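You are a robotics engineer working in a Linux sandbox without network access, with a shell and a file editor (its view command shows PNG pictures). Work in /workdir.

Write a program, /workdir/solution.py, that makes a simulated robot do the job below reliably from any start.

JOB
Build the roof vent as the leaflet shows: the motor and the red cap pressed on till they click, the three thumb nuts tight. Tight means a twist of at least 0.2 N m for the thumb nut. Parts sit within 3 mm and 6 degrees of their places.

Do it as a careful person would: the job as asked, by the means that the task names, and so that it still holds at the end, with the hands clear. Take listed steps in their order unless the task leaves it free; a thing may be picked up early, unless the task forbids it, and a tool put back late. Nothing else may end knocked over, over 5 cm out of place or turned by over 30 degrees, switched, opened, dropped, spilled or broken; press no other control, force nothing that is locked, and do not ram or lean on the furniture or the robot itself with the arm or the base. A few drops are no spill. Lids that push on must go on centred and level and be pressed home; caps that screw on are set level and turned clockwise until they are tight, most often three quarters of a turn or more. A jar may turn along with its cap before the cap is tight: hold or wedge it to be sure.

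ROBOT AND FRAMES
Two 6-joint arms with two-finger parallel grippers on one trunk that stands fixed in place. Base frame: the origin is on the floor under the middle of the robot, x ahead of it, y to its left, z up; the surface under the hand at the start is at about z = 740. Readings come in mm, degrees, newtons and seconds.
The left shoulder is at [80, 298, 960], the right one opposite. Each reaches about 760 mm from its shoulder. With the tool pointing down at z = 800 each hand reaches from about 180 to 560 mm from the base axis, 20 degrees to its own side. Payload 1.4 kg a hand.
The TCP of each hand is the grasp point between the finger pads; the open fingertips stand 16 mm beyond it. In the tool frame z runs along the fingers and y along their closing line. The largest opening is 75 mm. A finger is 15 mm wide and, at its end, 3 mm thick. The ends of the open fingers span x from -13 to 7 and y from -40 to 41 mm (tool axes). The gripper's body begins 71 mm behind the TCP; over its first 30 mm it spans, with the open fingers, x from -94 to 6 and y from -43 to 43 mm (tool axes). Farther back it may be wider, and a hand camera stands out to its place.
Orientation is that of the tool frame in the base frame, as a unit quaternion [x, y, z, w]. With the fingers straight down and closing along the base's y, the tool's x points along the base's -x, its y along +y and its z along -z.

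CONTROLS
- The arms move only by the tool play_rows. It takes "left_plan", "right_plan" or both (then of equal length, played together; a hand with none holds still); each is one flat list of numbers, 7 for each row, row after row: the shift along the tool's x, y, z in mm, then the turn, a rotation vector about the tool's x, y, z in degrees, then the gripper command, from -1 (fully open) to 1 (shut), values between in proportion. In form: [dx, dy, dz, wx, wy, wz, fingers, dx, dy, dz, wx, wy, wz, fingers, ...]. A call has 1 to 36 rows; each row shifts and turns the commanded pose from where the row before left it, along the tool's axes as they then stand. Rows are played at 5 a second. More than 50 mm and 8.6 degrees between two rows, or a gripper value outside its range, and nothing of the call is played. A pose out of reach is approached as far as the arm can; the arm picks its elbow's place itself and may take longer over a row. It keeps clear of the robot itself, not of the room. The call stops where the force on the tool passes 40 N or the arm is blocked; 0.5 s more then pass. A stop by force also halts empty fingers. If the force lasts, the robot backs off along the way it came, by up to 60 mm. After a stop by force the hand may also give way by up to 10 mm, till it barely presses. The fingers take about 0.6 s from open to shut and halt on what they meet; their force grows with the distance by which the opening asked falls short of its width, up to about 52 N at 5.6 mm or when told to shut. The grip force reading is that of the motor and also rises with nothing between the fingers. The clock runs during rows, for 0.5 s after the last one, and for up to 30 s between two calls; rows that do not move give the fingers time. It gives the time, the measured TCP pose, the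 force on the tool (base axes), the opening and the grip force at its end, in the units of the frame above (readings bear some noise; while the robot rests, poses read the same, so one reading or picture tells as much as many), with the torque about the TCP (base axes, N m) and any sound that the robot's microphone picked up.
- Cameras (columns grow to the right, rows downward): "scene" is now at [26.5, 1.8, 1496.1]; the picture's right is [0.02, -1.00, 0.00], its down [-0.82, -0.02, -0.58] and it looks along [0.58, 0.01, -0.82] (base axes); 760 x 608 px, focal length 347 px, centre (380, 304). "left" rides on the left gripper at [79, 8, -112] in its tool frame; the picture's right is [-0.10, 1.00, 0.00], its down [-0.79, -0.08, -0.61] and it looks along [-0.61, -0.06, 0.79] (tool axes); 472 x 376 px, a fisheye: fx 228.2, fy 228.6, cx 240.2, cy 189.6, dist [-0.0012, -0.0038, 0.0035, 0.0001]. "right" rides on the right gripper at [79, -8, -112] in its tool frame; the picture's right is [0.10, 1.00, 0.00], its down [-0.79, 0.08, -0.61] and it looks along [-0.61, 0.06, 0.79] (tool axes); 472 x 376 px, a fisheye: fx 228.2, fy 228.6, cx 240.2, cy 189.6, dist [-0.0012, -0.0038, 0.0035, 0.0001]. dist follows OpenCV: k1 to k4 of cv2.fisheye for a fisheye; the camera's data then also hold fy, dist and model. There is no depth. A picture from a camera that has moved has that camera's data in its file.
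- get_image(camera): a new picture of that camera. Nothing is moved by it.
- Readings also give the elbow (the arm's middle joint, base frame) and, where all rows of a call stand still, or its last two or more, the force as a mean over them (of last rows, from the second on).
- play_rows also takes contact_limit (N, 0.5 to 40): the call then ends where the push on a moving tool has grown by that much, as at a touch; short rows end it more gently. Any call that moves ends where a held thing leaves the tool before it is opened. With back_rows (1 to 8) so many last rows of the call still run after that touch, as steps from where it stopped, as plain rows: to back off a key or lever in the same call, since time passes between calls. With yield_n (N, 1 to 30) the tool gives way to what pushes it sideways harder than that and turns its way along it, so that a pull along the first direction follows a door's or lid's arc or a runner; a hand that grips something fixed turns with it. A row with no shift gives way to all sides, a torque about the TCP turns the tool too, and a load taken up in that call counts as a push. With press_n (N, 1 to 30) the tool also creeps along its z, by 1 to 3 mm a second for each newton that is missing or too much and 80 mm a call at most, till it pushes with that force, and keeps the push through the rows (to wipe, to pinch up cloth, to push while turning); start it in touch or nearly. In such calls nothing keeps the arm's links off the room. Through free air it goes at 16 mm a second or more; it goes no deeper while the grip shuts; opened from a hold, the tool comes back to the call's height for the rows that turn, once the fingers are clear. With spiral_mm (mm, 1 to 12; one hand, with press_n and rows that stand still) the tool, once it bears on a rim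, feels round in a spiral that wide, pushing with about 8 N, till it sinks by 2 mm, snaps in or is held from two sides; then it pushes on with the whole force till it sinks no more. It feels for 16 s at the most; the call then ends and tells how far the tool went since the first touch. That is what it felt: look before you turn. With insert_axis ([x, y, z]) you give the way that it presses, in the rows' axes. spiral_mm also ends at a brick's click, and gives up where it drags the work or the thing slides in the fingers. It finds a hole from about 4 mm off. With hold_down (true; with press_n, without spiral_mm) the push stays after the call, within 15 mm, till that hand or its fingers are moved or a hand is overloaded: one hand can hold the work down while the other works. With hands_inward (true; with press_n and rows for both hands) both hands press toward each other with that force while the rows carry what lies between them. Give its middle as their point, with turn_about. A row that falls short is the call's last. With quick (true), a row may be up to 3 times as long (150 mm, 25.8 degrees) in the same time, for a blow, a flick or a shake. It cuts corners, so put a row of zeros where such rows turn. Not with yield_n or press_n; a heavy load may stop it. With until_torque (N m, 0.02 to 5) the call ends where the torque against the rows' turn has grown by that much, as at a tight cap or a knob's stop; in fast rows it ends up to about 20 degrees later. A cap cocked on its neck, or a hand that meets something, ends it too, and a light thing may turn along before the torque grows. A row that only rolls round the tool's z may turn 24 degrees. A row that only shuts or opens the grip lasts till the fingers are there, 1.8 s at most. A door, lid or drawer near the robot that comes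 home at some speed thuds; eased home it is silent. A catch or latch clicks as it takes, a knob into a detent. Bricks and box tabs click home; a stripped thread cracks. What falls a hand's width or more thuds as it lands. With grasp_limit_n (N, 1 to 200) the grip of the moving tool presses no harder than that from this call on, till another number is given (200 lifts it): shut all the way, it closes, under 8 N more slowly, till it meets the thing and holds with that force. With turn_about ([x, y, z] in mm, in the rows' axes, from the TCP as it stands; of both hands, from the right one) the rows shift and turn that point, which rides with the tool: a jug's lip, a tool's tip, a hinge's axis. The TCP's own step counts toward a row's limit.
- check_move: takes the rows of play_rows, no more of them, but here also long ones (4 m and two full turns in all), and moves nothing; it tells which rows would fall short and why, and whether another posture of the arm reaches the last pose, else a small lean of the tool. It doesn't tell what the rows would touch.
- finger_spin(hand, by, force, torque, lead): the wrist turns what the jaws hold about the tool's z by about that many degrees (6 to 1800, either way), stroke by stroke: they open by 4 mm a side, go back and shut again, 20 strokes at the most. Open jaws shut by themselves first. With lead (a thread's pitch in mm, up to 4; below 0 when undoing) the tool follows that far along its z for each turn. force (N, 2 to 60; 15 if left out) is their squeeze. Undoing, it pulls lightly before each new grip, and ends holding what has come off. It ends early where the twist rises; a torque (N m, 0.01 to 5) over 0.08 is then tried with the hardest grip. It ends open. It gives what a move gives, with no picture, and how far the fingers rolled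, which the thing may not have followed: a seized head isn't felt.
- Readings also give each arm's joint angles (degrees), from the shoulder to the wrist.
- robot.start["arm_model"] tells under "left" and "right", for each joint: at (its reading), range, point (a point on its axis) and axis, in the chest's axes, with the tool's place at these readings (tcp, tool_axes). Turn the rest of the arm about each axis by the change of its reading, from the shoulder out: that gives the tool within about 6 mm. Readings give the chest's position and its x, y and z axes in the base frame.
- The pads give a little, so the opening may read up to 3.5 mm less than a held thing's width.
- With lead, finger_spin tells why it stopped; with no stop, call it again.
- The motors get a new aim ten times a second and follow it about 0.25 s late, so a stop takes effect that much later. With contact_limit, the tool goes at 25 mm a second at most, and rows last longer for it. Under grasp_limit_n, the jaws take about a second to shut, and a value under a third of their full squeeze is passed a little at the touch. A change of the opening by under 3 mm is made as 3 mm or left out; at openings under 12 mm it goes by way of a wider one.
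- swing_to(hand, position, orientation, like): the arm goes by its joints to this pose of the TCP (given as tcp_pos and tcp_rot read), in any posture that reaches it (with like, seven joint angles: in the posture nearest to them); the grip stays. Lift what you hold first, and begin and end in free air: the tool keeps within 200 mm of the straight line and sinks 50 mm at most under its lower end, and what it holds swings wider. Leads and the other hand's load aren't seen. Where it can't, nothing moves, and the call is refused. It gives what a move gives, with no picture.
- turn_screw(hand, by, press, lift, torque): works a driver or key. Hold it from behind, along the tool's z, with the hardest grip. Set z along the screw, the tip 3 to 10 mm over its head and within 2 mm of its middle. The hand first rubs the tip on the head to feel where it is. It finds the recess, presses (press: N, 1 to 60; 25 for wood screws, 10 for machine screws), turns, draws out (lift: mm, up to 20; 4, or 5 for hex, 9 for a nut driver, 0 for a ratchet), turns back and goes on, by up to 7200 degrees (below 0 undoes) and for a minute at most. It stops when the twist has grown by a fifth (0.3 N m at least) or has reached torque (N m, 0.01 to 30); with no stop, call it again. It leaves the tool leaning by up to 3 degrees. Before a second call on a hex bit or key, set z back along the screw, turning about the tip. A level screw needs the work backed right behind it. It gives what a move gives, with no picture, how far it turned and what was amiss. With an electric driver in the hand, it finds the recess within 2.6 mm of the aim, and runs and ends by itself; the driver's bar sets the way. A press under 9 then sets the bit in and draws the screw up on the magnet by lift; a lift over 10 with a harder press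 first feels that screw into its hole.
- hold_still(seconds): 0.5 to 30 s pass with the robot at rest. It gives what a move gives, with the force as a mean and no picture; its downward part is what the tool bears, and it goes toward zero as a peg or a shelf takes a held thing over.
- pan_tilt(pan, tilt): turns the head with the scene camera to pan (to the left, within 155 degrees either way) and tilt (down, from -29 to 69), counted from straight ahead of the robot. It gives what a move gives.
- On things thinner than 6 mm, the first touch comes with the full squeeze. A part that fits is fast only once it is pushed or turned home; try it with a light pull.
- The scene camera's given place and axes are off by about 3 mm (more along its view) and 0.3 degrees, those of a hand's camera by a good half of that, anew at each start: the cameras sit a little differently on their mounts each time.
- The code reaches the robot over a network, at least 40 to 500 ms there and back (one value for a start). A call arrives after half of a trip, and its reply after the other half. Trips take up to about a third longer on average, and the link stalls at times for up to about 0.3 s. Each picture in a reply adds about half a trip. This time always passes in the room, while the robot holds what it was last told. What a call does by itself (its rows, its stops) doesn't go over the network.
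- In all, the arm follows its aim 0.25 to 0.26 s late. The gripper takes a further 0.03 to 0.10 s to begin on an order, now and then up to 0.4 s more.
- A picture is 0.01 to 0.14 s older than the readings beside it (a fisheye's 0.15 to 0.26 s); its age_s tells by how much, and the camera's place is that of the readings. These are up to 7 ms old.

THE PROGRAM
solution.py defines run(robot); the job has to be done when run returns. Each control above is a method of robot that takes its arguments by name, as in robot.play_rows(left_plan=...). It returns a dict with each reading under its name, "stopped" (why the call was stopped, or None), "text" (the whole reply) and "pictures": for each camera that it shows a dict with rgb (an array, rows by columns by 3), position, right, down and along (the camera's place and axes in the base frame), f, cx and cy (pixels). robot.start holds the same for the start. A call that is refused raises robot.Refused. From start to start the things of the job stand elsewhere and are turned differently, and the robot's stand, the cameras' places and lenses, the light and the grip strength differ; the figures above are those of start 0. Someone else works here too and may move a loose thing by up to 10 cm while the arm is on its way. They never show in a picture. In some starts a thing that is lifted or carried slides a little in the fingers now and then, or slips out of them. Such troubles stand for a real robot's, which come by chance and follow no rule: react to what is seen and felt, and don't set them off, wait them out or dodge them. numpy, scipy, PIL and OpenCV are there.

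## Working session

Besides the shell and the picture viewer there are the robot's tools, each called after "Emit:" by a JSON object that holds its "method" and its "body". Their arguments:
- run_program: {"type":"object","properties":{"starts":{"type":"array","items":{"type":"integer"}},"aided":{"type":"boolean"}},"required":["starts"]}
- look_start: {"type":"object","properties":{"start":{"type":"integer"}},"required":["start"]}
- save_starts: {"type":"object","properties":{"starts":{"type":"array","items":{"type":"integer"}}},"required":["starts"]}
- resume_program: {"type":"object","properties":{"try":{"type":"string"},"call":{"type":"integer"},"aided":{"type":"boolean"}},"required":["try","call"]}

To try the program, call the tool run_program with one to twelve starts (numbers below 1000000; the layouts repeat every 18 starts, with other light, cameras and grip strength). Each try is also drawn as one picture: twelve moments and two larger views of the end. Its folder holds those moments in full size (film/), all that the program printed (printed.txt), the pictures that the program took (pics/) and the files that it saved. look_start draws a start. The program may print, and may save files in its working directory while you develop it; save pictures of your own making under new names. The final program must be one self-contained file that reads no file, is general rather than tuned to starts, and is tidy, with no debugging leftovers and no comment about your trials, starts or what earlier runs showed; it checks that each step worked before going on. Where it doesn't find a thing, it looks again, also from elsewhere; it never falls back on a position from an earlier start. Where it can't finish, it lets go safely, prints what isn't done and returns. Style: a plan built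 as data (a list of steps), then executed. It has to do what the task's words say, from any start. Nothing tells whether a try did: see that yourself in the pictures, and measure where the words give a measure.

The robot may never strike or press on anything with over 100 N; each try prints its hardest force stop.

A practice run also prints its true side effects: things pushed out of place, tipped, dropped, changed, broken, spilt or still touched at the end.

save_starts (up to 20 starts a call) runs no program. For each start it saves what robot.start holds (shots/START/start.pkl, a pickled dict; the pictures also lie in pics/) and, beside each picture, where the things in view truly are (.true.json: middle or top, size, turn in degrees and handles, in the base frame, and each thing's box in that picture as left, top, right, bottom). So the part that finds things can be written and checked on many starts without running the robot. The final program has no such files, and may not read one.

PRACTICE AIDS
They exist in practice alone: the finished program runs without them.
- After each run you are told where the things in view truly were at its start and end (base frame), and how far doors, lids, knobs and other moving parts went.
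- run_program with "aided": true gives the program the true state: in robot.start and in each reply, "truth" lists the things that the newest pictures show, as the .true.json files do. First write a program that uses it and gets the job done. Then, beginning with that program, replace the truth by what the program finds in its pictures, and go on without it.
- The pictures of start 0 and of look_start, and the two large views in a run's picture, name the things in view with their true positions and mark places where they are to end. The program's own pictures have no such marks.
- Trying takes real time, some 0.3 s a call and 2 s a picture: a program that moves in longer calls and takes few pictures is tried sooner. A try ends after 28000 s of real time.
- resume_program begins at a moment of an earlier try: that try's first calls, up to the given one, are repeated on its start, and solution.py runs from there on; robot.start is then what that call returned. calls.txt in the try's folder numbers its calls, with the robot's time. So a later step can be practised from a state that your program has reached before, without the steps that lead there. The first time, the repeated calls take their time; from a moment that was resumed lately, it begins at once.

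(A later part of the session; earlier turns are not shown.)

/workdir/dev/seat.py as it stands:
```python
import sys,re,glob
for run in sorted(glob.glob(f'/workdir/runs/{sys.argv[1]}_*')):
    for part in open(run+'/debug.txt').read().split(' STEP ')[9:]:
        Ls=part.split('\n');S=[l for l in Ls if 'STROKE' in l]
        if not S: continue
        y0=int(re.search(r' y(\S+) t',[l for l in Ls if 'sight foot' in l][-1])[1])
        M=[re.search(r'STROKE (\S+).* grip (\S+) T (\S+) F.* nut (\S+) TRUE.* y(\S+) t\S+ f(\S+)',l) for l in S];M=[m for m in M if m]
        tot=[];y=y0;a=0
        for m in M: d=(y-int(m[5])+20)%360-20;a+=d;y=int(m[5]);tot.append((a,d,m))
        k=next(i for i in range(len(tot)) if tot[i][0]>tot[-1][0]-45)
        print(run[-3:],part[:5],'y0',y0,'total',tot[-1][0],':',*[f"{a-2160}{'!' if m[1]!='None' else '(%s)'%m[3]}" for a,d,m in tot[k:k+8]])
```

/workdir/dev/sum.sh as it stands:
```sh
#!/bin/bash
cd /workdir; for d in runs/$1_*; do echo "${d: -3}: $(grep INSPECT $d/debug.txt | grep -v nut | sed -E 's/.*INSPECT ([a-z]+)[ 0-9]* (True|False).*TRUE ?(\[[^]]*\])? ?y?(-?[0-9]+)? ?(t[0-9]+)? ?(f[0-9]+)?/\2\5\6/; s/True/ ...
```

```bash
cd /workdir && export OMP_NUM_THREADS=1 OPENBLAS_NUM_THREADS=1 && bash dev/sum.sh 036 2>&1 | tail -60; wc -l src/*.py
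```

```text
198: 14 62 86 56 56 56 56 86  nuts 34 41 41  slid=2 snap=2 1746.4
199: 14 62 86 56 56 56 56 86  nuts 37 45 47  slid=1 snap=2 1902.4
200: 14  nuts  slid=0 snap=2 353.3
[62] RECOVER wheel Lost('the fan wheel slipped out of the fingers') ['carry_out', 'install', 'present', 'travel', 'move', 'play']
[76] RECOVER wheel Lost('the fan wheel is nowhere to be seen') ['carry_out', 'recover', 'search', 'find']
[86] RECOVER wheel Lost('the fan wheel is nowhere to be seen') ['carry_out', 'recover', 'search', 'find']
[96] RECOVER wheel Lost('the fan wheel is nowhere to be seen') ['carry_out', 'recover', 'search', 'find']
[107] RECOVER wheel Lost('the fan wheel is nowhere to be seen') ['carry_out', 'recover', 'search', 'find']
[117] RECOVER wheel Lost('the fan wheel is nowhere to be seen') ['carry_out', 'recover', 'search', 'find']
[128] RECOVER wheel Lost('the fan wheel is nowhere to be seen') ['carry_out', 'recover', 'search', 'find']
[138] TRACE ne 1957, in _
    dbg('RECOVER',st.part,repr(a[0]),[f.name for f in traceback.extract_tb(a[0].__traceback__) if f.name not in('_','<lambda>')]);snap(B,f"rec{_S['n']}",trouble=(type(a[0
201: 14 62 86 56 56 56 56 86  nuts 34 41 41  slid=1 snap=2 1887.0
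202: 14 62 86 56 56 False56 56 56 86  nuts 37 42 37  slid=0 snap=2 1881.6
[192] RECOVER sleeve 1 Lost('the sleeve does not show at its seat') ['carry_out', 'install']
203: 14 62 86 56 56 56 56 86  nuts 32 39 43  slid=2 snap=2 1666.7
204: 14 62 86 56 56 56 56 86  nuts 41 43 49  slid=1 snap=2 1791.8
205: 14 62 86 56 56 56 56 86  nuts 27 31 33  slid=1 snap=2 1720.4
206: 14 62 86 56 56 56 56 86  nuts 34 38 38  slid=1 snap=2 1785.7
207: 14 62 86 56 56 56 56 86  nuts 29 38 38  slid=1 snap=2 1786.0
208: 14 62 86 56 56 56 56 86  nuts 35 41 49  slid=0 snap=2 1673.7
209: 14 62 86 56 56 56 56 86  nuts 36 45 35  slid=0 snap=2 1643.5
  151 src/a_math.py
  178 src/b_shape.py
  133 src/c_parts.py
  218 src/d_vision.py
  274 src/e_arm.py
  360 src/f_bench.py
  502 src/g_skills.py
   35 src/h_plan.py
 1851 total
```

```bash
cd /workdir && cat src/a_math.py src/b_shape.py src/c_parts.py
```

```text
"""Builds the roof vent: motor, fan wheel, cap, fly screen, sleeves, dome and thumb nuts.

The cameras find the parts and the hands by fitting outlines of known shapes to the edges in
their pictures. The arms lean their tools to reach the vent, and are set to a fraction of a
millimetre with short pulses against their joints' friction. Units: mm and degrees.
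"""
import contextlib
import itertools
from dataclasses import dataclass

import cv2
import numpy as np
from scipy.ndimage import gaussian_filter1d
from scipy.spatial import ConvexHull, cKDTree
from scipy.spatial.transform import Rotation

TABLE = 740.0
UP = np.array([0.0, 0.0, 1.0])
EYE3 = np.eye(3)
norm = np.linalg.norm


class Trouble(Exception):
    """A step did not work out."""


class Lost(Trouble):
    """A part is not where it should be."""


# ---------------------------------------------------------------- geometry

def rot(w):
    """Rotation matrix of a rotation vector."""
    return cv2.Rodrigues(np.radians(np.asarray(w, float)))[0]


def rotvec(R):
    return Rotation.from_matrix(R).as_rotvec(degrees=True)


def rot_z(a):
    return rot([0, 0, a])


def unit(v):
    return v / (norm(v, axis=-1, keepdims=True) + 1e-12)


def heading(v):
    return np.degrees(np.arctan2(v[1], v[0]))


def flat(a):
    """Level unit vector with this heading."""
    return rot_z(a)[:, 0]


def wrap(a, period=360):
    return (a + period / 2) % period - period / 2


def onto(a, b=UP):
    """The least turn that takes the direction a to b."""
    return rot(unit(np.cross(a, b)) * np.degrees(np.arccos(np.clip(a @ b, -1, 1))))


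def leaning(az, lean):
    """Tool axes with level jaws, the fingers leaning from straight down toward heading az."""
    return rot_z(az) @ rot([0, -lean, 0]) @ np.diag([-1.0, 1.0, -1.0])


def facing(R):
    """The heading of a tool with these axes."""
    return heading(R[:, 1]) - 90


def tip_toward(v, az):
    """How far a direction is tipped from straight up toward heading az."""
    return heading([v[2], v @ flat(az)])


def tipped(az, tilt):
    """Axes whose z is tipped from straight up toward heading az."""
    return rot_z(az) @ rot([0, tilt, 0])


def tilt_of(R):
    return np.degrees(np.arccos(np.clip(R[2, 2], -1, 1)))


class Chain:
    """Kinematics of one arm (six joints, from the shoulder out)."""
    LOW = np.array([-148.0, -88, 2, -88, 2, -118])
    HIGH = np.array([173.0, 118, 175, 88, 178, 118])
    ZERO = np.array([0.0, 0, 90, 0, 90, 0])
    TOOL = np.array([[0.0, 0, 1], [0, 1, 0], [-1, 0, 0]])

    def __init__(self, side):
        self.side, y = side, 300.0 * side
        self.points = np.array([[60, y, 919], [80, y, 960], [80, y, 1224], [325, y, 1284],
                                [399, y, 1324], [434.3, y, 1284]])
        self.axes = np.array([[0.0, 0, -side], [0, 1, 0], [0, 1, 0], [0, 1, 0], [0, 0, side], [-side, 0, 0]])
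        self.tcp = np.array([565.3, y, 1240])

    def links(self, q):
        """TCP, tool axes, and each joint's place and axis."""
        R, t, points, axes = EYE3, np.zeros(3), [], []
        for axis, point, angle in zip(self.axes, self.points, q - self.ZERO):
            points.append(R @ point + t)
            axes.append(R @ axis)
            turn = rot(axis * angle)
            R, t = R @ turn, t + R @ (point - turn @ point)
        return R @ self.tcp + t, R @ self.TOOL, np.array(points), np.array(axes)

    def fk(self, q):
        return self.links(q)[:2]

    def jacobian(self, q, at=None):
        """Shift of a point (the TCP by default) and turn of the tool for a degree of each joint."""
        p, _, points, axes = self.links(q)
        return np.vstack([np.radians(np.cross(axes, (p if at is None else at) - points)).T, axes.T])

    def ik(self, p, R):
        """Joint angles with the elbow up, or None where the pose is too far away."""
        wrist = p - 44 * R[:, 0] - 166.3 * R[:, 2] - [*self.points[0, :2], 960]
        az = heading(wrist)
        M = rot_z(-az) @ R
        yaw = np.degrees(np.arcsin(np.clip(M[1, 2], -1, 1)))
        pitch = np.arctan2(-M[2, 2], M[0, 2])
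        rest = (rot([0, np.degrees(pitch), 0]) @ rot_z(yaw)).T @ M @ self.TOOL.T
        r = norm(wrist[:2]) - 20 - 74 * np.cos(pitch)
        h = wrist[2] + 74 * np.sin(pitch)
        upper, fore = 264, np.hypot(245, 60)
        c = (r * r + h * h - upper ** 2 - fore ** 2) / (2 * upper * fore)
        if abs(c) > 1:
            return None
        bend = np.arccos(c)
        shoulder = np.degrees(np.arctan2(r, h) - np.arctan2(fore * np.sin(bend), upper + fore * c))
        elbow = np.degrees(bend + np.arctan2(60, 245))
        return np.array([-self.side * az, shoulder, elbow, np.degrees(pitch) - shoulder - elbow + 90,
                         90 + self.side * yaw, -self.side * heading(rest[1:, 1])])

    @staticmethod
    def spare(q):
        """How much farther the arm could stretch."""
        return -99.0 if q is None else max(q[2] - 13.8, 0) ** 2 / 50

    def room(self, q):
        """Degrees to the nearest joint limit; what the arm can still stretch counts likewise."""
        return -99.0 if q is None else min((q - self.LOW).min(), (self.HIGH - q).min(), (self.spare(q) - 5) / 1.5)
# ---------------------------------------------------------------- shapes and the things that have them

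# How an edge shows. For some, the inside exceeds the outside in a mix of red, green and blue;
# for others, the inside has a paint: ranges of redness, yellowness and lightness (see View.paint).
ANY, LIGHT, DARK, COOL, BLUE, RED, GOLD, GREY, STEEL, WHITE = range(10)
CONTRASTS = {LIGHT: (.33, .33, .33), DARK: (-.33, -.33, -.33), COOL: (-1.2, 0, 1.2)}
PAINTS = {BLUE: ((-9, -.08), (-9, -.15), (2.8, 9)), RED: ((.6, 9), (-9, 9), (3, 9)), GOLD: ((0, .8), (.52, 9), (3.3, 9)),
          GREY: ((-.1, .19), (-.1, .26), (3.35, 4.8)), STEEL: ((-.1, .15), (-.15, .21), (0, 9)),
          WHITE: ((-.07, .08), (-.09, .12), (4.6, 9))}
GROUND = -2     # an edge on the ground shows only while its thing stands


def ring(r, z, at=(0, 0)):
    a = np.linspace(0, 2 * np.pi, int(24 + r), endpoint=False) if r > 30 else np.arange(32) * np.pi / 16
    return np.stack([at[0] + r * np.cos(a), at[1] + r * np.sin(a), np.full(len(a), z)], 1)


def box(xs, ys, zs):
    return np.array(list(itertools.product(xs, ys, zs)), float)


class Shape:
    """Convex solids and thin tubes, with the edges that they show."""

    def __init__(self, gloss=np.inf):
        self.vertices = np.zeros((0, 3))
        self.solids, self.tubes, self.loops, self.walls, self.brows = [], [], [], [], []
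        self.gloss = gloss      # over this height it mirrors the room when seen from the side

    def _store(self, points):
        self.vertices = np.vstack([self.vertices, points])
        return np.arange(len(self.vertices) - len(points), len(self.vertices))

    def solid(self, points, tint=None):
        """A convex solid; with a tint, its outline counts as an edge."""
        planes = np.unique(ConvexHull(points).equations.round(4), axis=0)
        middle = (points.min(0) + points.max(0)) / 2
        self.solids.append((self._store(points), tint, planes, middle, norm(points - middle, axis=1).max()))
        return self

    def lathe(self, profile, tint=None, at=(0, 0)):
        return self.solid(np.vstack([ring(r, z, at) for r, z in profile]), tint)

    def tube(self, r, low, high):
        self.tubes.append((r, low, high))
        return self

    def flanks(self, r, low, high, tint):
        """The two upright edges of a cylinder's outline."""
        self.walls.append((self._store(ring(r, low)), self._store(ring(r, high)), tint))
        return self

    def loop(self, points, tint, cosines=(-1, 1), on=-1):
        """A level, anticlockwise edge (on a solid), used where its outward side faces the eye by a cosine in this range."""
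        self.loops.append((self._store(points), tint, cosines, on))
        return self

    def brow(self, r, z, tint):
        """The near upper edge of a cylinder's wall; from the side, it stands in for a top that mirrors the room."""
        self.brows.append((self._store(ring(r, z)), tint))
        return self

    def edges(self, eye, step):
        """Samples on the edges seen from eye, a step apart in angle: vertex, next vertex, share of the way, tint, solid."""
        v, runs = self.vertices, []
        for k, (index, tint, _, middle, _) in enumerate(self.solids):
            if tint is not None:
                view = unit(middle - eye)
                across = unit(np.cross(view, [.1, .2, 1]))
                d = (v[index] - eye) @ np.array([across, np.cross(view, across), view]).T
                hull = index[cv2.convexHull((1e3 * d[:, :2] / np.maximum(d[:, 2:], 1)).astype(np.float32),
                                            clockwise=True, returnPoints=False)[:, 0]]
                a, b = hull, np.roll(hull, -1)
                keep = (np.minimum(v[a, 2], v[b, 2]) < self.gloss) | (view[2] < -.3)
                runs.append((a[keep], b[keep], tint, k))
        for index, tint, (low, high), on in self.loops:
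            a, b = index, np.roll(index, -1)
            cosine = (unit(np.cross(v[b] - v[a], UP)) * unit((eye - (v[a] + v[b]) / 2) * [1, 1, 0])).sum(1)
            keep = (cosine >= low - 1e-6) & (cosine <= high + 1e-6)
            edge_on = keep.all() and np.ptp(unit(v[a] - eye)[:, 2]) < 1.3 * step
            if keep.any() and not edge_on:
                runs.append((a[keep], b[keep], tint, on) if eye[2] > v[a[0], 2] else (b[keep], a[keep], tint, on))
        for index, tint in self.brows:
            near = unit(v[index] * [1, 1, 0]) @ unit((eye - v[index]).mean(0) * [1, 1, 0]) > .35
            if unit(v[index].mean(0) - eye)[2] >= -.3:
                runs.append((np.roll(index, -1)[near], index[near], tint, 0))
        for low, high, tint in self.walls:
            sines = np.cross(unit((v[low] - eye) * [1, 1, 0]), unit(eye))[:, 2]
            right, left = [sines.argmin()], [sines.argmax()]
            runs += [(low[right], high[right], tint, -1), (high[left], low[left], tint, -1)]
        out = [np.zeros((0, 5))]
        for a, b, tint, k in runs:
            ends = np.r_[0, np.cumsum(norm(unit(v[a] - eye) - unit(v[b] - eye), axis=1))]
            count = int(np.clip(ends[-1] / step, 8, 160))
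            at = np.interp((np.arange(count) + .5) / count * ends[-1], ends, np.arange(len(ends)))
            i = np.minimum(at.astype(int), len(a) - 1)
            out.append(np.c_[a[i], b[i], at - i, np.full(count, tint), np.full(count, k)])
        return np.vstack(out)

    def points(self, samples):
        """Places and tangents of edge samples."""
        a, b = self.vertices[samples[:, 0].astype(int)], self.vertices[samples[:, 1].astype(int)]
        return a + (b - a) * samples[:, 2:3], unit(b - a)

    def hides(self, X, eye, own, grow):
        """Which points X it hides from eye; own names the solid that each point is the outline of."""
        d = eye - X
        hidden = np.zeros(len(X), bool)
        for k, (_, _, planes, middle, radius) in enumerate(self.solids):
            near = np.flatnonzero((norm(np.cross(middle - X, unit(d)), axis=1) < radius + 2) & (own != k) & ~hidden)
            if len(near):
                gap = X[near] @ planes[:, :3].T + planes[:, 3] - grow
                rate = d[near] @ planes[:, :3].T + 1e-9
                enter = np.where(rate < 0, -gap / rate, 0).max(1).clip(0)
                hidden[near] = enter < np.where(rate > 0, -gap / rate, 1).min(1).clip(None, 1)
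        for r, low, high in self.tubes:
            a, b = (d[:, :2] ** 2).sum(1), (X[:, :2] * d[:, :2]).sum(1)
            disc = b * b - a * ((X[:, :2] ** 2).sum(1) - r * r)
            for sign in (-1, 1):
                t = (-b + sign * np.sqrt(disc.clip(0))) / a
                z = X[:, 2] + t * d[:, 2]
                hidden |= (disc > 0) & (t * norm(d, axis=1) > 6) & (t < 1) & (z > low) & (z < high)
        return hidden

    def cloud(self, spacing):
        """Points all over its solids' faces."""
        out = []
        for index, *_ in self.solids:
            for corners in self.vertices[index][ConvexHull(self.vertices[index]).simplices]:
                n = int(norm(corners - np.roll(corners, 1, 0), axis=1).max() / spacing) + 1
                out.extend(np.array([i, j, n - i - j]) / n @ corners for i in range(n + 1) for j in range(n + 1 - i))
        out = np.array(out)
        return out[np.unique((out / spacing * 1.5).round(), axis=0, return_index=True)[1]]

    def distance(self, X):
        """Least distance of the points X from it, or a little less; negative inside."""
        best = 99.0
        for _, _, planes, middle, radius in self.solids:
            near = X[norm(X - middle, axis=1) < radius + 25]
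            if len(near):
                best = min(best, (near @ planes[:, :3].T + planes[:, 3]).max(1).min())
        for r, low, high in self.tubes:
            best = min(best, np.max([abs(norm(X[:, :2], axis=1) - r) - 1.5, X[:, 2] - high, low - X[:, 2]], 0).min())
        return best


class Node:
    """A frame that rides on its parent, with or without a shape."""

    def __init__(self, shape=None, p=(0, 0, 0), R=EYE3, parent=None, kind=None):
        self.shape, self.p, self.R, self.parent, self.kind = shape, np.array(p, float), R, parent, kind

    def pose(self):
        if self.parent is None:
            return self.p, self.R
        p, R = self.parent.pose()
        return p + R @ self.p, R @ self.R

    def world(self, X):
        p, R = self.pose()
        return np.asarray(X, float) @ R.T + p

    def local(self, X):
        p, R = self.pose()
        return (X - p) @ R

    def put(self, p, R, parent=None):
        """Sets its pose, given in the base frame, and its parent."""
        self.parent = parent
        self.p, self.R = (np.array(p, float), R) if parent is None else (parent.local(p), parent.pose()[1].T @ R)

    def attach(self, parent):
        self.put(*self.pose(), parent)

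    def rides_on(self, other):
        return self is other or (self.parent is not None and self.parent.rides_on(other))


# ---------------------------------------------------------------- the kit and the hand

HOLDER_TOP, FLANGE, COLLAR_TOP, SHAFT_TOP, STUD_TOP = 32.0, 54.6, 65.2, 97.5, 116.8
STUD_CIRCLE, STUD_SPACING = 77.1, 120
STUDS = [STUD_CIRCLE * flat(k * STUD_SPACING) for k in range(3)]
DOME_BRIM = 23.7        # height of its holes


def vent_shape():
    """The given base: plinth, flange, collar, motor holder and studs. Its x points to the far stud."""
    vent = Shape().loop(box((-106.4, 106.4), (-106.4, 106.4), (51.2,))[[0, 2, 3, 1]], COOL)
    vent.loop(ring(99, FLANGE), LIGHT, (-1, -.4)).loop(ring(99, FLANGE), LIGHT, (0, 1)).loop(ring(54.7, COLLAR_TOP), DARK)
    vent.loop(ring(21.4, HOLDER_TOP), LIGHT, (-1, .3)).loop(ring(15.8, HOLDER_TOP), DARK)
    vent.tube(55.7, 0, 64.9).tube(57.7, 40, 64.7).tube(98, 40, 54).tube(17, 0, 31.5).tube(20.3, 0, 31.5)
    for k in range(4):
        vent.solid(box((70, 105.4), (-105.4, 105.4), (0, 50.9)) @ rot_z(90 * k))
    for stud in STUDS:
        vent.lathe([(2.7, FLANGE), (2.7, STUD_TOP - .8), (1.9, STUD_TOP)], ANY, stud[:2])
    return vent


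def board_shape():
    board = Shape().solid(box((-102.7, 102.7), (-51.5, 51.5), (2, 12.1)), ANY)
    for x, y in itertools.product((75, 25, -25), (28, -28)):
        board.solid(box((x - 1.5, x + 1.5), (y - 1.5, y + 1.5), (12, 24)))     # the pegs
    return board


def motor_shape():
    motor = Shape().lathe([(14.8, 0), (15.8, 1), (15.8, 42.7), (14.3, 44.2)], STEEL).lathe([(6, 44), (6, 46.2)], GOLD)
    motor.lathe([(2.5, 45.4), (2.5, 82.2), (1.7, 83)], ANY)
    return motor.loop(ring(15.8, 16), ANY, (.4, 1), 0).loop(ring(15.8, 34.5), ANY, (.4, 1), 0)


def wheel_shape():
    wheel = Shape().lathe([(14.8, 0), (14.8, 22.8)], BLUE).loop(ring(14.8, 22.8), LIGHT, (0, 1)).loop(ring(2.8, 22.8), DARK)
    blade = np.vstack([box((14,), (-4.5, 4.5), (-.7, .7)), box((48.2,), (-15.3, 15.3), (-.7, .7))]) @ rot([-22.8, 0, 0]) + 5.8 * UP
    for k in range(7):
        wheel.solid(blade @ rot_z(k * 360 / 7), BLUE)
    return wheel


def cap_shape():
    return Shape(gloss=14).lathe([(9.15, 0), (9.15, 12.3), (7.6, 15), (4, 16.9), (.5, 17.4)], RED)


def screen_shape():
    screen = Shape().loop(ring(61.8, 47.5), DARK, (-1, -.2)).flanks(61.3, 2, 45, DARK)
    screen.loop(ring(61.8, 0), DARK, (0, .6)).loop(ring(61.8, 0), DARK, (.6, 1), GROUND)
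    return screen.loop(ring(59, 0), LIGHT, (-1, -.3)).loop(ring(59, 47.5), LIGHT, (.3, 1)).tube(60.5, 0, 47.5)


def sleeve_shape():
    return Shape().lathe([(6.7, 0), (6.7, 48.7)], GREY).loop(ring(3.1, 48.7), DARK)


def dome_shape():
    dome = Shape().lathe([(105, 0), (105, 4.3), (95.9, 22.4), (77, DOME_BRIM), (25, 32)], WHITE)
    return dome.lathe([(16.1, 31), (16.1, 53.8), (14.6, 55.3)], WHITE)


def nut_shape():
    nut = Shape(gloss=13).lathe([(13.3, 4.8), (13.3, 13.3), (12.7, 14)], GOLD)
    return nut.lathe([(7.6, 0), (7.6, 5.5)], GOLD).loop(ring(2.9, 14), DARK).loop(ring(2.9, 0), DARK).brow(13.1, 14.3, GOLD)


@dataclass(eq=False)
class Kind:
    """A kind of thing. Its frame has its origin in the middle of its foot and z along its axis."""
    name: str
    shape: Shape
    radius: float
    height: float
    period: float = 0       # the range of turns in which it is looked for (0: it is round)
    width: float = 0        # between the jaws
    grip: float = 0         # height of the TCP over its foot
    ahead: float = 0        # how far the pinched spot lies ahead of the TCP
    aside: float = 0        # how far its axis lies beside the jaws
    squeeze: float = 40     # N
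    weight: float = 0       # N
    clarity: float = 1      # how well its edges show, beside those of a plain thing

    @property
    def middle(self):
        """The middle of its main body."""
        return self.shape.solids[0][3]

    @property
    def tumbles(self):
        """Whether it is so slender that it may land any way up."""
        return self.radius < 40

    def pinched(self, gap):
        """Whether shut jaws with this gap hold it."""
        return max(self.width - 4.5, .6) < gap < self.width + 2.5


VENT = Kind('vent base', vent_shape(), 150, STUD_TOP, 48, clarity=.8)
BOARD = Kind('parts board', board_shape(), 115, 12, 360, clarity=.5)
MOTOR = Kind('motor', motor_shape(), 16, 83, width=32, grip=42, ahead=2, squeeze=50, weight=1.3, clarity=.5)
WHEEL = Kind('fan wheel', wheel_shape(), 50, 23, 360 / 7, width=29.6, grip=27, ahead=4, clarity=.6)
CAP = Kind('red cap', cap_shape(), 9, 17.4, width=18, grip=18.5, ahead=4)
SCREEN = Kind('fly screen', screen_shape(), 62, 47.5, width=3, grip=42, aside=60.4)
SLEEVE = Kind('sleeve', sleeve_shape(), 6.7, 48.7, width=13.4, grip=44)
DOME = Kind('dome', dome_shape(), 105, 55.3, width=32.2, grip=52, ahead=2, squeeze=50, weight=1.3)
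NUT = Kind('thumb nut', nut_shape(), 13.5, 14, width=26.5, grip=20, ahead=7, clarity=.6)

# What the parts board holds, and where on it.
ON_BOARD = {'motor': (MOTOR, (-77, 24, 4)), 'cap': (CAP, (-77, -32, 12)),
            **{f'sleeve {k}': (SLEEVE, (75 - 50 * k, 28, 12)) for k in range(3)},
            **{f'nut {k}': (NUT, (75 - 50 * k, -28, 12)) for k in range(3)}}
ON_TABLE = {'wheel': WHEEL, 'screen': SCREEN, 'dome': DOME}


def finger_shape(side):
    tip = [(6, 0, 16), (-5.5, .1, 16.2), (6.2, 2.5, 16.4), (-5.3, 2.7, 16.2),
           (6.3, 0, -30), (-47, 1.8, -30), (6.3, 12.7, -30), (-48, 5, -30)]
    root = [(7.5, -1, -25), (-45, -1, -25), (7.5, 16, -25), (-45, 8, -25), *box((7.5, -94), (-1, 28), (-70,))]
    return Shape().solid(np.array(tip) * [1, side, 1], DARK).solid(np.array(root) * [1, side, 1])


FINGERS = {side: finger_shape(side) for side in (1, -1)}
PALM = Shape().solid(box((-94, 6), (-43, 43), (-101, -68))).solid(box((-74, -14), (-30, 30), (-220, -100)))
FINGER_POINTS = {side: shape.cloud(6) for side, shape in FINGERS.items()}
BODY_POINTS = np.vstack([PALM.cloud(12), Shape().solid(box((74, 103), (-22, 22), (-138, -108))).cloud(8),
                         Shape().solid(box((-14, 80), (-14, 14), (-160, -128))).cloud(10)])


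def hand_points(gap):
    """Points all over a hand and its camera, in the tool's axes."""
    return np.vstack([BODY_POINTS] + [points + [0, side * gap / 2, 0] for side, points in FINGER_POINTS.items()])
```

```bash
cd /workdir && cat src/d_vision.py src/e_arm.py
```

```text
# ---------------------------------------------------------------- pictures

class Camera(Node):
    """A node whose axes are a camera's right, down and along."""
    white = np.ones(3, np.float32)      # its colour cast


class View:
    """A picture, taken by a camera."""

    def __init__(self, data, node):
        self.node, self.image, self.maps = node, np.asarray(data['rgb'], np.float32), {}
        self.f = np.array([data['f'], data.get('fy', data['f'])])
        self.centre = np.array([data['cx'], data['cy']]) - .5
        self.dist = np.array(data['dist']) if data.get('model') == 'fisheye' else None
        self.image = self.image * (190 / np.percentile(self.image, 90))

    def balance(self, X):
        """Learns the camera's colour cast from points that are mostly white."""
        colour = np.median(sample(self.image, self.pixels(X)[None])[0], axis=0)
        self.node.white, self.maps = colour / colour.mean(), {}

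    def pixels(self, X):
        Y = self.node.local(X)
        if self.dist is None:
            return Y[..., :2] / np.maximum(Y[..., 2:], 1) * self.f + self.centre
        r = norm(Y[..., :2], axis=-1, keepdims=True) + 1e-9
        angle = np.arctan2(r, Y[..., 2:])
        return Y[..., :2] / r * angle * np.polyval([*self.dist[::-1], 1], angle ** 2) * self.f + self.centre

    def shows(self, uv):
        inside = ((uv > 4) & (uv < np.array(self.image.shape[1::-1]) - 5)).all(-1)
        return inside if self.dist is None else inside & (norm(uv - self.centre, axis=-1) < 240)

    def normals(self, X, tangents):
        uv = self.pixels(X)
        t = unit(self.pixels(X + .1 * tangents) - uv)
        return uv, np.stack([-t[..., 1], t[..., 0]], -1)

    def samples(self, body, scene, spacing=3.0):
        """The body's edge samples that nothing in the scene hides."""
        eye = self.node.pose()[0]
        samples = body.shape.edges(body.local(eye), spacing / self.f[0])
        X = body.world(body.shape.points(samples)[0])
        held = body.parent is not None and body.parent.kind is None
        seen = self.shows(self.pixels(X)) & ~(held & (samples[:, 4] == GROUND))
        for other in scene:
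            if seen.any():
                own = samples[seen, 4] if other is body else np.full(seen.sum(), -1)
                grow = 1.5 if other.kind is None and other is not body else -.4
                seen[seen] = ~other.shape.hides(other.local(X[seen]), other.local(eye), own, grow)
        return samples[seen]

    def paint(self, tint, blur):
        """A map of how like a paint the picture is, from 0 to 1."""
        if (tint, blur) not in self.maps:
            r, g, b = np.moveaxis(cv2.GaussianBlur(self.image, (0, 0), .6) / self.node.white + 8, 2, 0)
            features = np.log(r / g), np.log(g / b), np.log((r + g + b) / 3)
            within = [np.minimum(x - low, high - x) / soft for x, (low, high), soft in zip(features, PAINTS[tint], (.06, .08, .25))]
            self.maps[tint, blur] = cv2.GaussianBlur((.5 + np.min(within, 0)).clip(0, 1), (0, 0), .7 * blur)
        return self.maps[tint, blur]

    def slopes(self, blur):
        """Maps of how the blurred picture's colours change from column to column, and from row to row."""
        if blur not in self.maps:
            soft = cv2.GaussianBlur(self.image, (0, 0), blur)
            self.maps[blur] = [270 * blur * slope / (soft.sum(2, keepdims=True) + 60) for slope in np.gradient(soft, axis=(1, 0))]
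        return self.maps[blur]

    def edge_offsets(self, uv, normals, tints, reach):
        """How far along its normal each sample's edge lies, and how strong it is (0: none found)."""
        s = np.arange(-np.ceil(reach) - 1.5, np.ceil(reach) + 1.6, .5)
        lines, along = uv[:, None] + normals[:, None] * s[:, None], normals[:, None, ::-1] * [1, -1]
        strip = sum(sample(self.image, lines + k * along, cv2.INTER_CUBIC) for k in (-1, 0, 1)) / 3
        slope, s = (strip[:, :-4] - strip[:, 4:]) / 2, s[3:-3]
        g, fitting = np.zeros(slope.shape[:2]), np.ones((len(uv), len(s)))
        for tint in np.unique(tints):
            pick = tints == tint
            g[pick] = contrast(slope[pick], tint)
            if tint in PAINTS:
                fitting[pick] = sample(self.paint(tint, .5), lines[pick, :-6]) > .3
        before, here, after = g[:, :-2], g[:, 1:-1], g[:, 2:]
        score = np.where((here >= before) & (here > after), here, 0) * fitting * np.exp(-.7 * (s / reach) ** 2)
        at = np.arange(len(uv)), score.argmax(1)
        bend = np.minimum(before[at] - 2 * here[at] + after[at], -1e-6)
        return s[at[1]] + .25 * (before[at] - after[at]) / bend, np.where(score[at] > 2, here[at], 0)

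    def edge_scores(self, X, tangents, tints, blur):
        """How well the picture bears out each of many guesses (first axis) of a set of edges: -1 to 1."""
        uv, normals = self.normals(X, tangents)
        slope = -sum(sample(slopes, uv) * normals[..., k, None] for k, slopes in enumerate(self.slopes(blur)))
        score = np.zeros(uv.shape[:2])
        for tint in np.unique(tints):
            pick = tints == tint
            edge = np.tanh((contrast(slope[:, pick], tint) - 4 * (tint == ANY)) / 14)
            if tint in PAINTS:
                inside, outside = (sample(self.paint(tint, blur), uv[:, pick] + k * blur * normals[:, pick]) for k in (-1.2, 1.2))
                edge = .5 * inside * edge + .7 * (inside - outside)
            score[:, pick] = edge
        return (score * self.shows(uv)).mean(1)


def contrast(slope, tint):
    return slope @ CONTRASTS[tint] if tint in CONTRASTS else np.sqrt((slope ** 2).mean(-1))


def sample(image, uv, how=cv2.INTER_LINEAR):
    uv = uv.astype(np.float32)
    return cv2.remap(image, uv[..., 0], uv[..., 1], how, borderMode=cv2.BORDER_REPLICATE)


def gather(view, bodies, scene, spacing):
    """Places, tangents and tints of the bodies' visible edge samples, in the base frame."""
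    found = []
    for body in bodies:
        samples = view.samples(body, scene, spacing)
        X, tangents = body.shape.points(samples)
        found.append((body.world(X), tangents @ body.pose()[1].T, samples[:, 3].astype(int)))
    return [np.concatenate(column) for column in zip(*found)]


def sweep(view, bodies, scene, pivot, guesses, blur, spacing=6.0):
    """Scores guesses (shift, rotation vector about pivot) of where the bodies are, all moved as one."""
    X, tangents, tints = gather(view, bodies, scene, spacing)
    if len(X) < 6:
        return np.zeros(len(guesses))
    scores = []
    for part in np.array_split(guesses, 1 + len(guesses) * len(X) // 150000):
        turns = Rotation.from_rotvec(part[:, 3:], degrees=True).as_matrix().transpose(0, 2, 1)
        scores.append(view.edge_scores((X - pivot) @ turns + pivot + part[:, None, :3], tangents @ turns, tints, blur))
    return np.concatenate(scores)


def grid(*ranges):
    """All combinations of values, each range given as (half width, step), or 0."""
    return np.array(list(itertools.product(*[np.arange(-(r[0] // r[1]), r[0] // r[1] + 1) * r[1] if r else [0.0]
                                             for r in ranges])), float)


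def axes_of(picture):
    """The camera's right, down and along, as the columns of a true rotation."""
    u, _, v = np.linalg.svd(np.array([picture['right'], picture['down'], picture['along']], float).T)
    return u @ v


class Fit:
    """Moves the free nodes till the bodies' edges lie on the edges in the views.

    free maps each node to the spread expected of its shift and turn, in its parent's axes:
    six standard deviations (0: fixed) or a matrix whose columns are the ways it may be off.
    Afterwards, share[body] tells what part of the body's visible edge was borne out, merit
    rates the whole fit, and spread[node] is the covariance of the node's shift and turn.
    """

    def __init__(self, views, bodies, scene, free, reaches=(4, 2.5, 1.5, 1.5), origins=None):
        self.ways = {node: np.diag(s)[:, np.array(s) > 0] if np.ndim(s) == 1 else s for node, s in free.items()}
        self.origins = {node: (node.p, node.R) for node in free} | (origins or {})
        x = np.concatenate([np.linalg.lstsq(ways, np.r_[node.p - self.origins[node][0], rotvec(node.R @ self.origins[node][1].T)],
                                            rcond=None)[0] for node, ways in self.ways.items()])
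        for reach in reaches:
            self.matches = [m for view in views for body in bodies if (m := self.match(view, body, scene, reach))]
            x = self.solve(x, max(.35, reach / 4))
        self.poses = {node: (node.p, node.R) for node in free}
        self.tally(bodies)

    @staticmethod
    def match(view, body, scene, reach):
        samples = view.samples(body, scene)
        if not len(samples):
            return None
        X, tangents = body.shape.points(samples)
        uv, normals = view.normals(body.world(X), tangents @ body.pose()[1].T)
        offsets, strength = view.edge_offsets(uv, normals, samples[:, 3].astype(int), reach)
        return view, body, X, uv + normals * offsets[:, None], normals, strength / (strength + 4), samples

    def place(self, x):
        for node, ways in self.ways.items():
            change, x = ways @ x[:ways.shape[1]], x[ways.shape[1]:]
            node.p, node.R = self.origins[node][0] + change[:3], rot(change[3:]) @ self.origins[node][1]

    def misses(self, x=None):
        if x is not None:
            self.place(x)
        return [((view.pixels(body.world(X)) - uv) * normals).sum(1) for view, body, X, uv, normals, *_ in self.matches]

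    def solve(self, x, scale):
        """One robust step. Each body may look a little fatter or thinner in each view, as blur makes it."""
        self.covariance = np.eye(len(x))
        if self.matches:
            r = np.concatenate(self.misses(x))
            J = np.stack([np.concatenate(self.misses(x + 1e-3 * e)) - r for e in np.eye(len(x))], 1) / 1e-3
            J = np.hstack([J, .3 * np.repeat(np.eye(len(self.matches)), [len(m[2]) for m in self.matches], 0)])
            trust = np.concatenate([m[5] for m in self.matches]) / 3
            y = start = np.r_[x, np.zeros(len(self.matches))]
            for _ in range(6):
                miss = r + J @ (y - start)
                w = trust / (scale ** 2 + miss ** 2)
                covariance = np.linalg.inv(J.T @ (J * w[:, None]) + np.eye(len(y)))
                y = y - covariance @ (J.T @ (w * miss) + y)
            x, self.covariance = y[:len(x)], covariance[:len(x), :len(x)]
        self.place(x)
        return x

    def tally(self, bodies):
        hits, self.merit = {body: [] for body in bodies}, 0
        for (view, body, X, _, _, strength, _), miss in zip(self.matches, self.misses()):
            scale = view.f[0] / norm(view.node.local(body.world(X)), axis=1)
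            hit = (abs(miss) < (.6 * scale).clip(.8, 1.2)) & (strength > 0)
            hits[body].extend(hit)
            self.merit += min(len(hit), 40) * (hit.mean() - .35)
        self.count = {body: len(h) for body, h in hits.items()}
        self.share = {body: np.sum(h) / max(len(h), 6) for body, h in hits.items()}
        covariance, self.spread = self.covariance, {}
        for node, ways in self.ways.items():
            n = ways.shape[1]
            self.spread[node], covariance = ways @ covariance[:n, :n] @ ways.T, covariance[n:, n:]


# ---------------------------------------------------------------- arms

REST = np.array([287, 272, 1006])      # where a hand rests; there its TCP is read truest
SPARE = 14      # with less than this left to stretch, an arm is hard to steer


class Arm:
    """One arm: its readings, its calibration, its hand and camera, and its moves.

    Joint angles q are always as read; poses are the true ones, as far as the calibration knows.
    """
    # Spread of the calibration's terms: joint offsets, sag, gearing, slack, then shifts of shoulder and tool.
    SLACK = np.array([.12, .1, .12, .15, .25, .25])
    SPREAD = np.r_[.5, 1.2, 1.2, 3, 1.7, 2.5, 1, 1, 1, [.15] * 6, SLACK, 20, 20, 20, 1, 1, 1]
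    STIFFNESS = np.radians([80, 80, 80, 10, 10, 10]) * 1000   # N mm per degree
    FRICTION = np.array([[.5, .44, 1.15, 1.5, .9, .92], [.62, .44, 1.3, 1.8, 1.12, 1.02]])   # degrees, forward and back
    DRAG = np.array([0, 0, 0, .44, .44, .44])   # rows by which the wrist trails the arm
    PULSE_START = np.array([1.2, 1.55, 1.5, 1.25, 1.45, 1.3])
    PULSE_GAIN = np.array([.45, .85, .8, .55, .5, .5])
    PULSE_NOISE = np.array([.07, .12, .14, .12, .08, .08])

    def __init__(self, robot, name, pair):
        self.robot, self.name, self.pair, self.side = robot, name, pair, 1 if name == 'left' else -1
        self.chain = Chain(self.side)
        self.forget()
        self.extra_lead, self.extra_kick = np.zeros((2, 6)), np.zeros((2, 6))
        self.hand = Node(PALM)
        self.fingers = [Node(shape, parent=self.hand) for shape in FINGERS.values()]
        self.q, self.opening, self.held, self.clicked = None, 75.0, None, False
        self.adrift, self.calls = False, 0      # whether the commanded pose is in doubt; calls since it was last set
        self.read(robot.start)
        self.aim = p, R = self.chain.fk(self.q)
        picture = robot.start['pictures'][name]
        self.mount = (picture['position'] - p) @ R      # where the readings have the camera
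        self.camera = Camera(None, self.mount, R.T @ axes_of(picture), self.hand)

    # ---- readings and calibration

    def forget(self):
        """Begins the calibration anew."""
        self.terms, self.covariance = np.zeros(len(self.SPREAD)), np.diag(self.SPREAD ** 2)
        H = self.sensitivity(self.chain.ik(REST * [1, self.side, 1], leaning(0, 0)))[:3]
        self.covariance -= self.covariance @ H.T @ np.linalg.solve(H @ self.covariance @ H.T + 4 ** 2 * EYE3, H @ self.covariance)

    def read(self, reply):
        get = lambda key: np.array(reply[f'{self.name}_{key}'], float)
        q = np.delete(get('joint angles'), 2)
        p, R = self.chain.fk(q)
        miss = np.r_[get('tcp_pos') - p, rotvec(Rotation.from_quat(get('tcp_rot')).as_matrix() @ R.T)]
        J = self.chain.jacobian(q)
        q = q + np.linalg.solve(J.T @ J + 3 * np.eye(6), J.T @ miss)
        if self.q is not None:
            keep = np.ones(len(self.terms))
            keep[15:21] = np.exp(-abs(q - self.q) / 4 - .02)
            self.terms = self.terms * keep
            self.covariance = self.covariance * np.outer(keep, keep) + np.diag((1 - keep ** 2) * self.SPREAD ** 2)
        self.q, self.gap, self.twist = q, float(get('finger_gap')), get('torque')[2]
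        self.hand.put(*self.pose(q))
        for finger, side in zip(self.fingers, FINGERS):
            finger.p = np.array([0, side * self.gap / 2, 0])

    def joint_errors(self, q):
        """What each of the calibration's joint terms adds to each joint's angle."""
        p, R = self.chain.fk(q)
        load = self.chain.jacobian(q, p - 110 * R[:, 2])[2] / [1, 7.5, 4.5, 1.5, 1, 1]
        return np.hstack([np.eye(6), np.diag(load)[:, 1:4], np.diag(q - [20, 40, 75, 40, 90, 0]) / 30, np.eye(6)])

    def pose(self, q):
        p, R = self.chain.fk(q + self.joint_errors(q) @ self.terms[:21])
        return p + self.terms[21:24] + R @ self.terms[24:], R

    def solve(self, p, R):
        """Joint angles for a pose, or None."""
        q = true = self.chain.ik(p - self.terms[21:24] - R @ self.terms[24:], R)
        for _ in range(0 if true is None else 2):
            q = true - self.joint_errors(q) @ self.terms[:21]
        return q

    def room(self, p, R):
        return self.chain.room(self.solve(p, R))

    def spare(self, p, R):
        """How much farther the arm could stretch from a pose, by its readings and in truth."""
        return min(self.chain.spare(self.solve(p, R)), self.chain.spare(self.chain.ik(p, R)) + 10)

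    def sensitivity(self, q):
        errors = self.joint_errors(q)
        shifts = np.vstack([np.hstack([EYE3, self.pose(q)[1]]), np.zeros((3, 6))])
        return np.hstack([self.chain.jacobian(q + errors @ self.terms[:21]) @ errors, shifts])

    def doubt(self):
        """The ways in which the hand's pose may be off."""
        H = self.sensitivity(self.q)
        return np.linalg.cholesky(H @ self.covariance @ H.T)

    def learn(self, spread):
        """Updates the calibration (a Kalman filter) so that it gives the pose to which the hand was just fitted."""
        H = self.sensitivity(self.q)
        before = H @ self.covariance @ H.T
        gain = self.covariance @ H.T @ np.linalg.inv(before)
        self.covariance = self.covariance + gain @ (spread - before) @ gain.T
        for _ in range(3):
            p, R = self.pose(self.q)
            self.terms = self.terms + gain @ np.r_[self.hand.p - p, rotvec(self.hand.R @ R.T)]

    def picture(self):
        """A view from the hand; it is taken again if the arm has crept since it was last read."""
        for _ in range(3):
            picture, (p, R) = self.robot.get_image(camera=self.name)['pictures'][self.name], self.chain.fk(self.q)
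            if norm(p + R @ self.mount - picture['position']) < 1.6:
                break
            self.read(self.robot.hold_still(seconds=.5))
        return View(picture, self.camera)

    # ---- moves

    def strain(self, q, force):
        """How far the joints' commands must lie beyond them for the tool to push with this force."""
        return np.degrees(force @ self.chain.jacobian(q)[:3]) / self.STIFFNESS

    def lead(self, q, way):
        """How far the commands must run ahead of the joints, against friction, to move them this way."""
        p, R = self.chain.fk(q)
        friction = self.FRICTION + self.extra_lead
        friction[:, 1] -= self.chain.jacobian(q, p - 110 * R[:, 2])[2, 1] * np.array([.143, .235])
        return np.clip(way, -1, 1) * np.where(way > 0, *friction)

    def play(self, commands, openings=None, touch=False, **options):
        """Commands these joint angles (and finger gaps), one row each, or more where a row would be too long.

        Tells why the rows were stopped, if they were; unless a touch is expected, that is trouble.
        """
        if self.adrift or (self.calls > 12 and not touch):
            self.settle()
        rows, limit, stopped = [], 3 if options.get('quick') else 1, None
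        load = 0 if self.held is None else self.held.kind.weight
        for q, opening in zip(commands, [self.opening] * len(commands) if openings is None else openings):
            (p0, R0), (p1, R1) = self.aim, self.chain.fk(q + self.strain(q, load * UP))
            turn = rotvec(R0.T @ R1)
            n = int(max(norm(p1 - p0) / 48, norm(turn) / 8.4) / limit) + 1
            rows += [[*(p1 - p0) @ R0 @ rot(turn * k / n) / n, *turn / n, 1 - opening / 37.5] for k in range(n)]
            self.aim, self.opening = (p1, R1), opening
        while rows and not stopped:
            self.adrift, self.calls = True, self.calls + 1
            reply = self.robot.play_rows(**{f'{self.name}_plan': np.ravel(rows[:36]).tolist()}, **options)
            stopped, rows = reply['stopped'] or ('out of reach' if 'out of reach' in reply['text'] else None), rows[36:]
            self.adrift, self.clicked = bool(stopped), self.clicked or 'snap' in (reply.get('heard') or '')
            for arm in self.pair:
                arm.read(reply)
        if self.held is not None and self.gap < max(self.held.kind.width - 8, .6):
            part, self.held = self.held, None
            part.attach(None)
            raise Lost(f'the {part.kind.name} slipped out of the fingers')
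        if stopped and not touch:
            raise Trouble(f'the {self.name} arm was stopped ({stopped})')
        return stopped

    def settle(self):
        """Makes the present pose the commanded one; stops, and rows at the limit of its reach, shift the latter."""
        p, R = self.chain.fk(self.q)
        if self.adrift:
            self.aim = p, R
        with contextlib.suppress(self.robot.Refused):
            self.read(self.robot.swing_to(hand=self.name, position=p.tolist(), like=np.insert(self.q, 2, 0).tolist(),
                                          orientation=Rotation.from_matrix(R).as_quat().tolist()))
            self.aim, self.adrift, self.calls = (p, R), False, 0

    def course(self, waypoints, step):
        """Joint angles along the waypoints, at most step apart at the TCP, slowing down toward the end."""
        qs = np.array([self.q, *waypoints])
        lengths = [max(norm(move[:3]), 6 * norm(move[3:]), 4 * abs(b - a).max(), 1e-6)
                   for a, b in zip(qs, qs[1:]) for move in [self.chain.jacobian((a + b) / 2) @ (b - a)]]
        marks, left = np.r_[0, np.cumsum(lengths)], [0.0]
        while left[-1] < marks[-1]:
            left.append(left[-1] + min(step, 5 + .6 * left[-1], 10 + .5 * max(marks[-1] - left[-1], 0)))
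        at = marks[-1] * (1 - np.array(left[::-1]) / left[-1])
        return np.stack([np.interp(at, marks, column) for column in qs.T], 1)

    def chase(self, qs, press=0):
        """Commands that take the joints from the first of these angles through the others, a row each."""
        steps = np.diff(qs, axis=0)
        way = np.sign(steps) * (np.ptp(qs, axis=0) > .25)
        speeds = (np.vstack([0 * steps[:1], steps]) + np.vstack([steps, 0 * steps[:1]])) / 2
        return [q + self.lead(q, w) + self.DRAG * speed + self.strain(q, -press * UP)
                for q, w, speed in zip(qs, [.8 * way[0], *way], speeds)] + [qs[-1] + self.lead(qs[-1], way[-1])]

    def move(self, waypoints, step=40, opening=None, touch=False):
        """Goes through joint waypoints, and learns from where it ends how far the commands must lead."""
        qs = self.course(waypoints, step)
        way, commands = np.sign(qs[-1] - qs[-2]), self.chase(qs) + [qs[-1]]
        self.play(commands, None if opening is None else [opening] * len(commands), touch)
        if not touch:
            short = (qs[-1] - self.q) * way
            self.adrift |= abs(qs[-1] - self.q).max() > 1.3
            telling = (abs(qs[-1] - qs[max(len(qs) - 5, 0)]) > 1.5) & (abs(short) < 1.2)
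            self.extra_lead[(way < 0).astype(int), range(6)] += .2 * short * telling
            self.extra_lead = self.extra_lead.clip(-.4 * self.FRICTION.max(0) - .2, .8)

    def path(self, poses):
        qs = [self.solve(p, R) for p, R in poses]
        if min(map(self.chain.room, qs)) < min(-1, self.chain.room(self.q) - .5):
            raise Trouble(f'the {self.name} arm cannot reach there')
        return qs

    def line(self, p, R, start=None):
        """Joint waypoints along the straight line to a pose."""
        p0, R0 = start or self.hand.pose()
        turn = rotvec(R @ R0.T)
        n = int(max(norm(p - p0) / 20, norm(turn) / 6)) + 1
        return self.path((p0 + (p - p0) * k / n, rot(turn * k / n) @ R0) for k in range(1, n + 1))

    def go(self, p, R, step=15, **options):
        self.move(self.line(p, R), step, **options)

    def lift(self, height, back=0, touch=False):
        self.go(self.hand.p + height * UP - back * flat(facing(self.hand.R)), self.hand.R, 9, touch=touch)

    def pulse(self, change):
        """Jogs the joints by about so much: a short kick past their friction, then back to rest."""
        q, way, back = self.q, np.sign(change), (change < 0).astype(int)
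        kick = self.PULSE_START * self.lead(q, way) + way * self.extra_kick[back, range(6)] + change / self.PULSE_GAIN
        self.play([q + kick, q + change], quick=True)
        short = (q + change - self.q) * way
        self.extra_kick[back, range(6)] += .6 * np.clip(short, -.5, .5) + .12 * (short > .8 * abs(change))
        self.extra_kick = self.extra_kick.clip(-.8, 1.2)

    def trim(self, p, R, at=None, tolerance=1.0, weights=(1, 1, .6, .6, .6, .3), tries=8):
        """Jogs the hand to a pose, judged at a point that rides with it; tells whether it got within the tolerance."""
        self.path([(p, R)])
        at, weights = self.hand.local(self.hand.p if at is None else at), np.array(weights)
        for left in range(tries, -1, -1):
            point = self.hand.world(at)
            miss = weights * np.r_[p + R @ at - point, rotvec(R @ self.hand.R.T)]
            if norm(miss) < tolerance or not left:
                return norm(miss) < tolerance
            J = weights[:, None] * self.chain.jacobian(self.q, self.chain.fk(self.q)[0] + point - self.hand.p)
            plans = []
            for used in np.array(list(itertools.product((0, 1), repeat=6))[1:]):
                change = np.linalg.solve((J * used).T @ (J * used) + .3 * np.eye(6), (J * used).T @ miss)
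                noise = norm(J * used * (self.PULSE_NOISE + .15 * abs(change)))
                plans.append((np.hypot(norm(miss - J @ change), noise), change))
            change = min(plans, key=lambda plan: plan[0])[1]
            if self.chain.room(self.q + change) < min(1, self.chain.room(self.q)):
                return False
            self.pulse(change / max(1, abs(change).max() / 1.5))

    def dip(self, depth):
        """Lowers the hand (or lifts it) by the shoulder alone, which keeps the other joints where they are."""
        change = np.eye(6)[1] * depth / -self.chain.jacobian(self.q)[2, 1]
        lead = self.q + self.lead(self.q, np.sign(change))
        self.play([lead + k * change for k in (0, .25, .5, .75, 1, 1)] + [self.q + change], touch=True)

    def drift(self):
        """How far the hand moves to the side for each millimetre of a dip."""
        way = self.chain.jacobian(self.q)[:3, 1]
        return way / -way[2] + UP

    def push(self, force):
        """Presses straight down with about this force, and eases off."""
        strain = self.strain(self.q, -force * UP)
        strain[3:] = strain[3:].clip(-5, 5)
        strain += self.lead(self.q, np.eye(6)[1])
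        self.play([self.q + k * strain for k in (.3, .55, .8, 1, 1, 1, .5, 0)], touch=True)

    def wiggle(self, force=3):
        """Presses down lightly while a growing push to the side goes round, so that a held part finds its hole."""
        lead = self.q + self.lead(self.q, np.eye(6)[1])
        pushes = [(1.5 + k / 8.5) * flat(60 * k) - force * min(1, (k + 1) / 4) * UP for k in range(18)]
        self.play([lead + self.strain(self.q, push) for push in (0 * UP, *pushes, -force * UP, -force * UP)], touch=True)

    def jaws(self, opening, squeeze=200, rows=3):
        """Opens or shuts the fingers, with the arm at ease."""
        self.play([self.q] * rows, [opening] * rows, touch=True, grasp_limit_n=squeeze)
```

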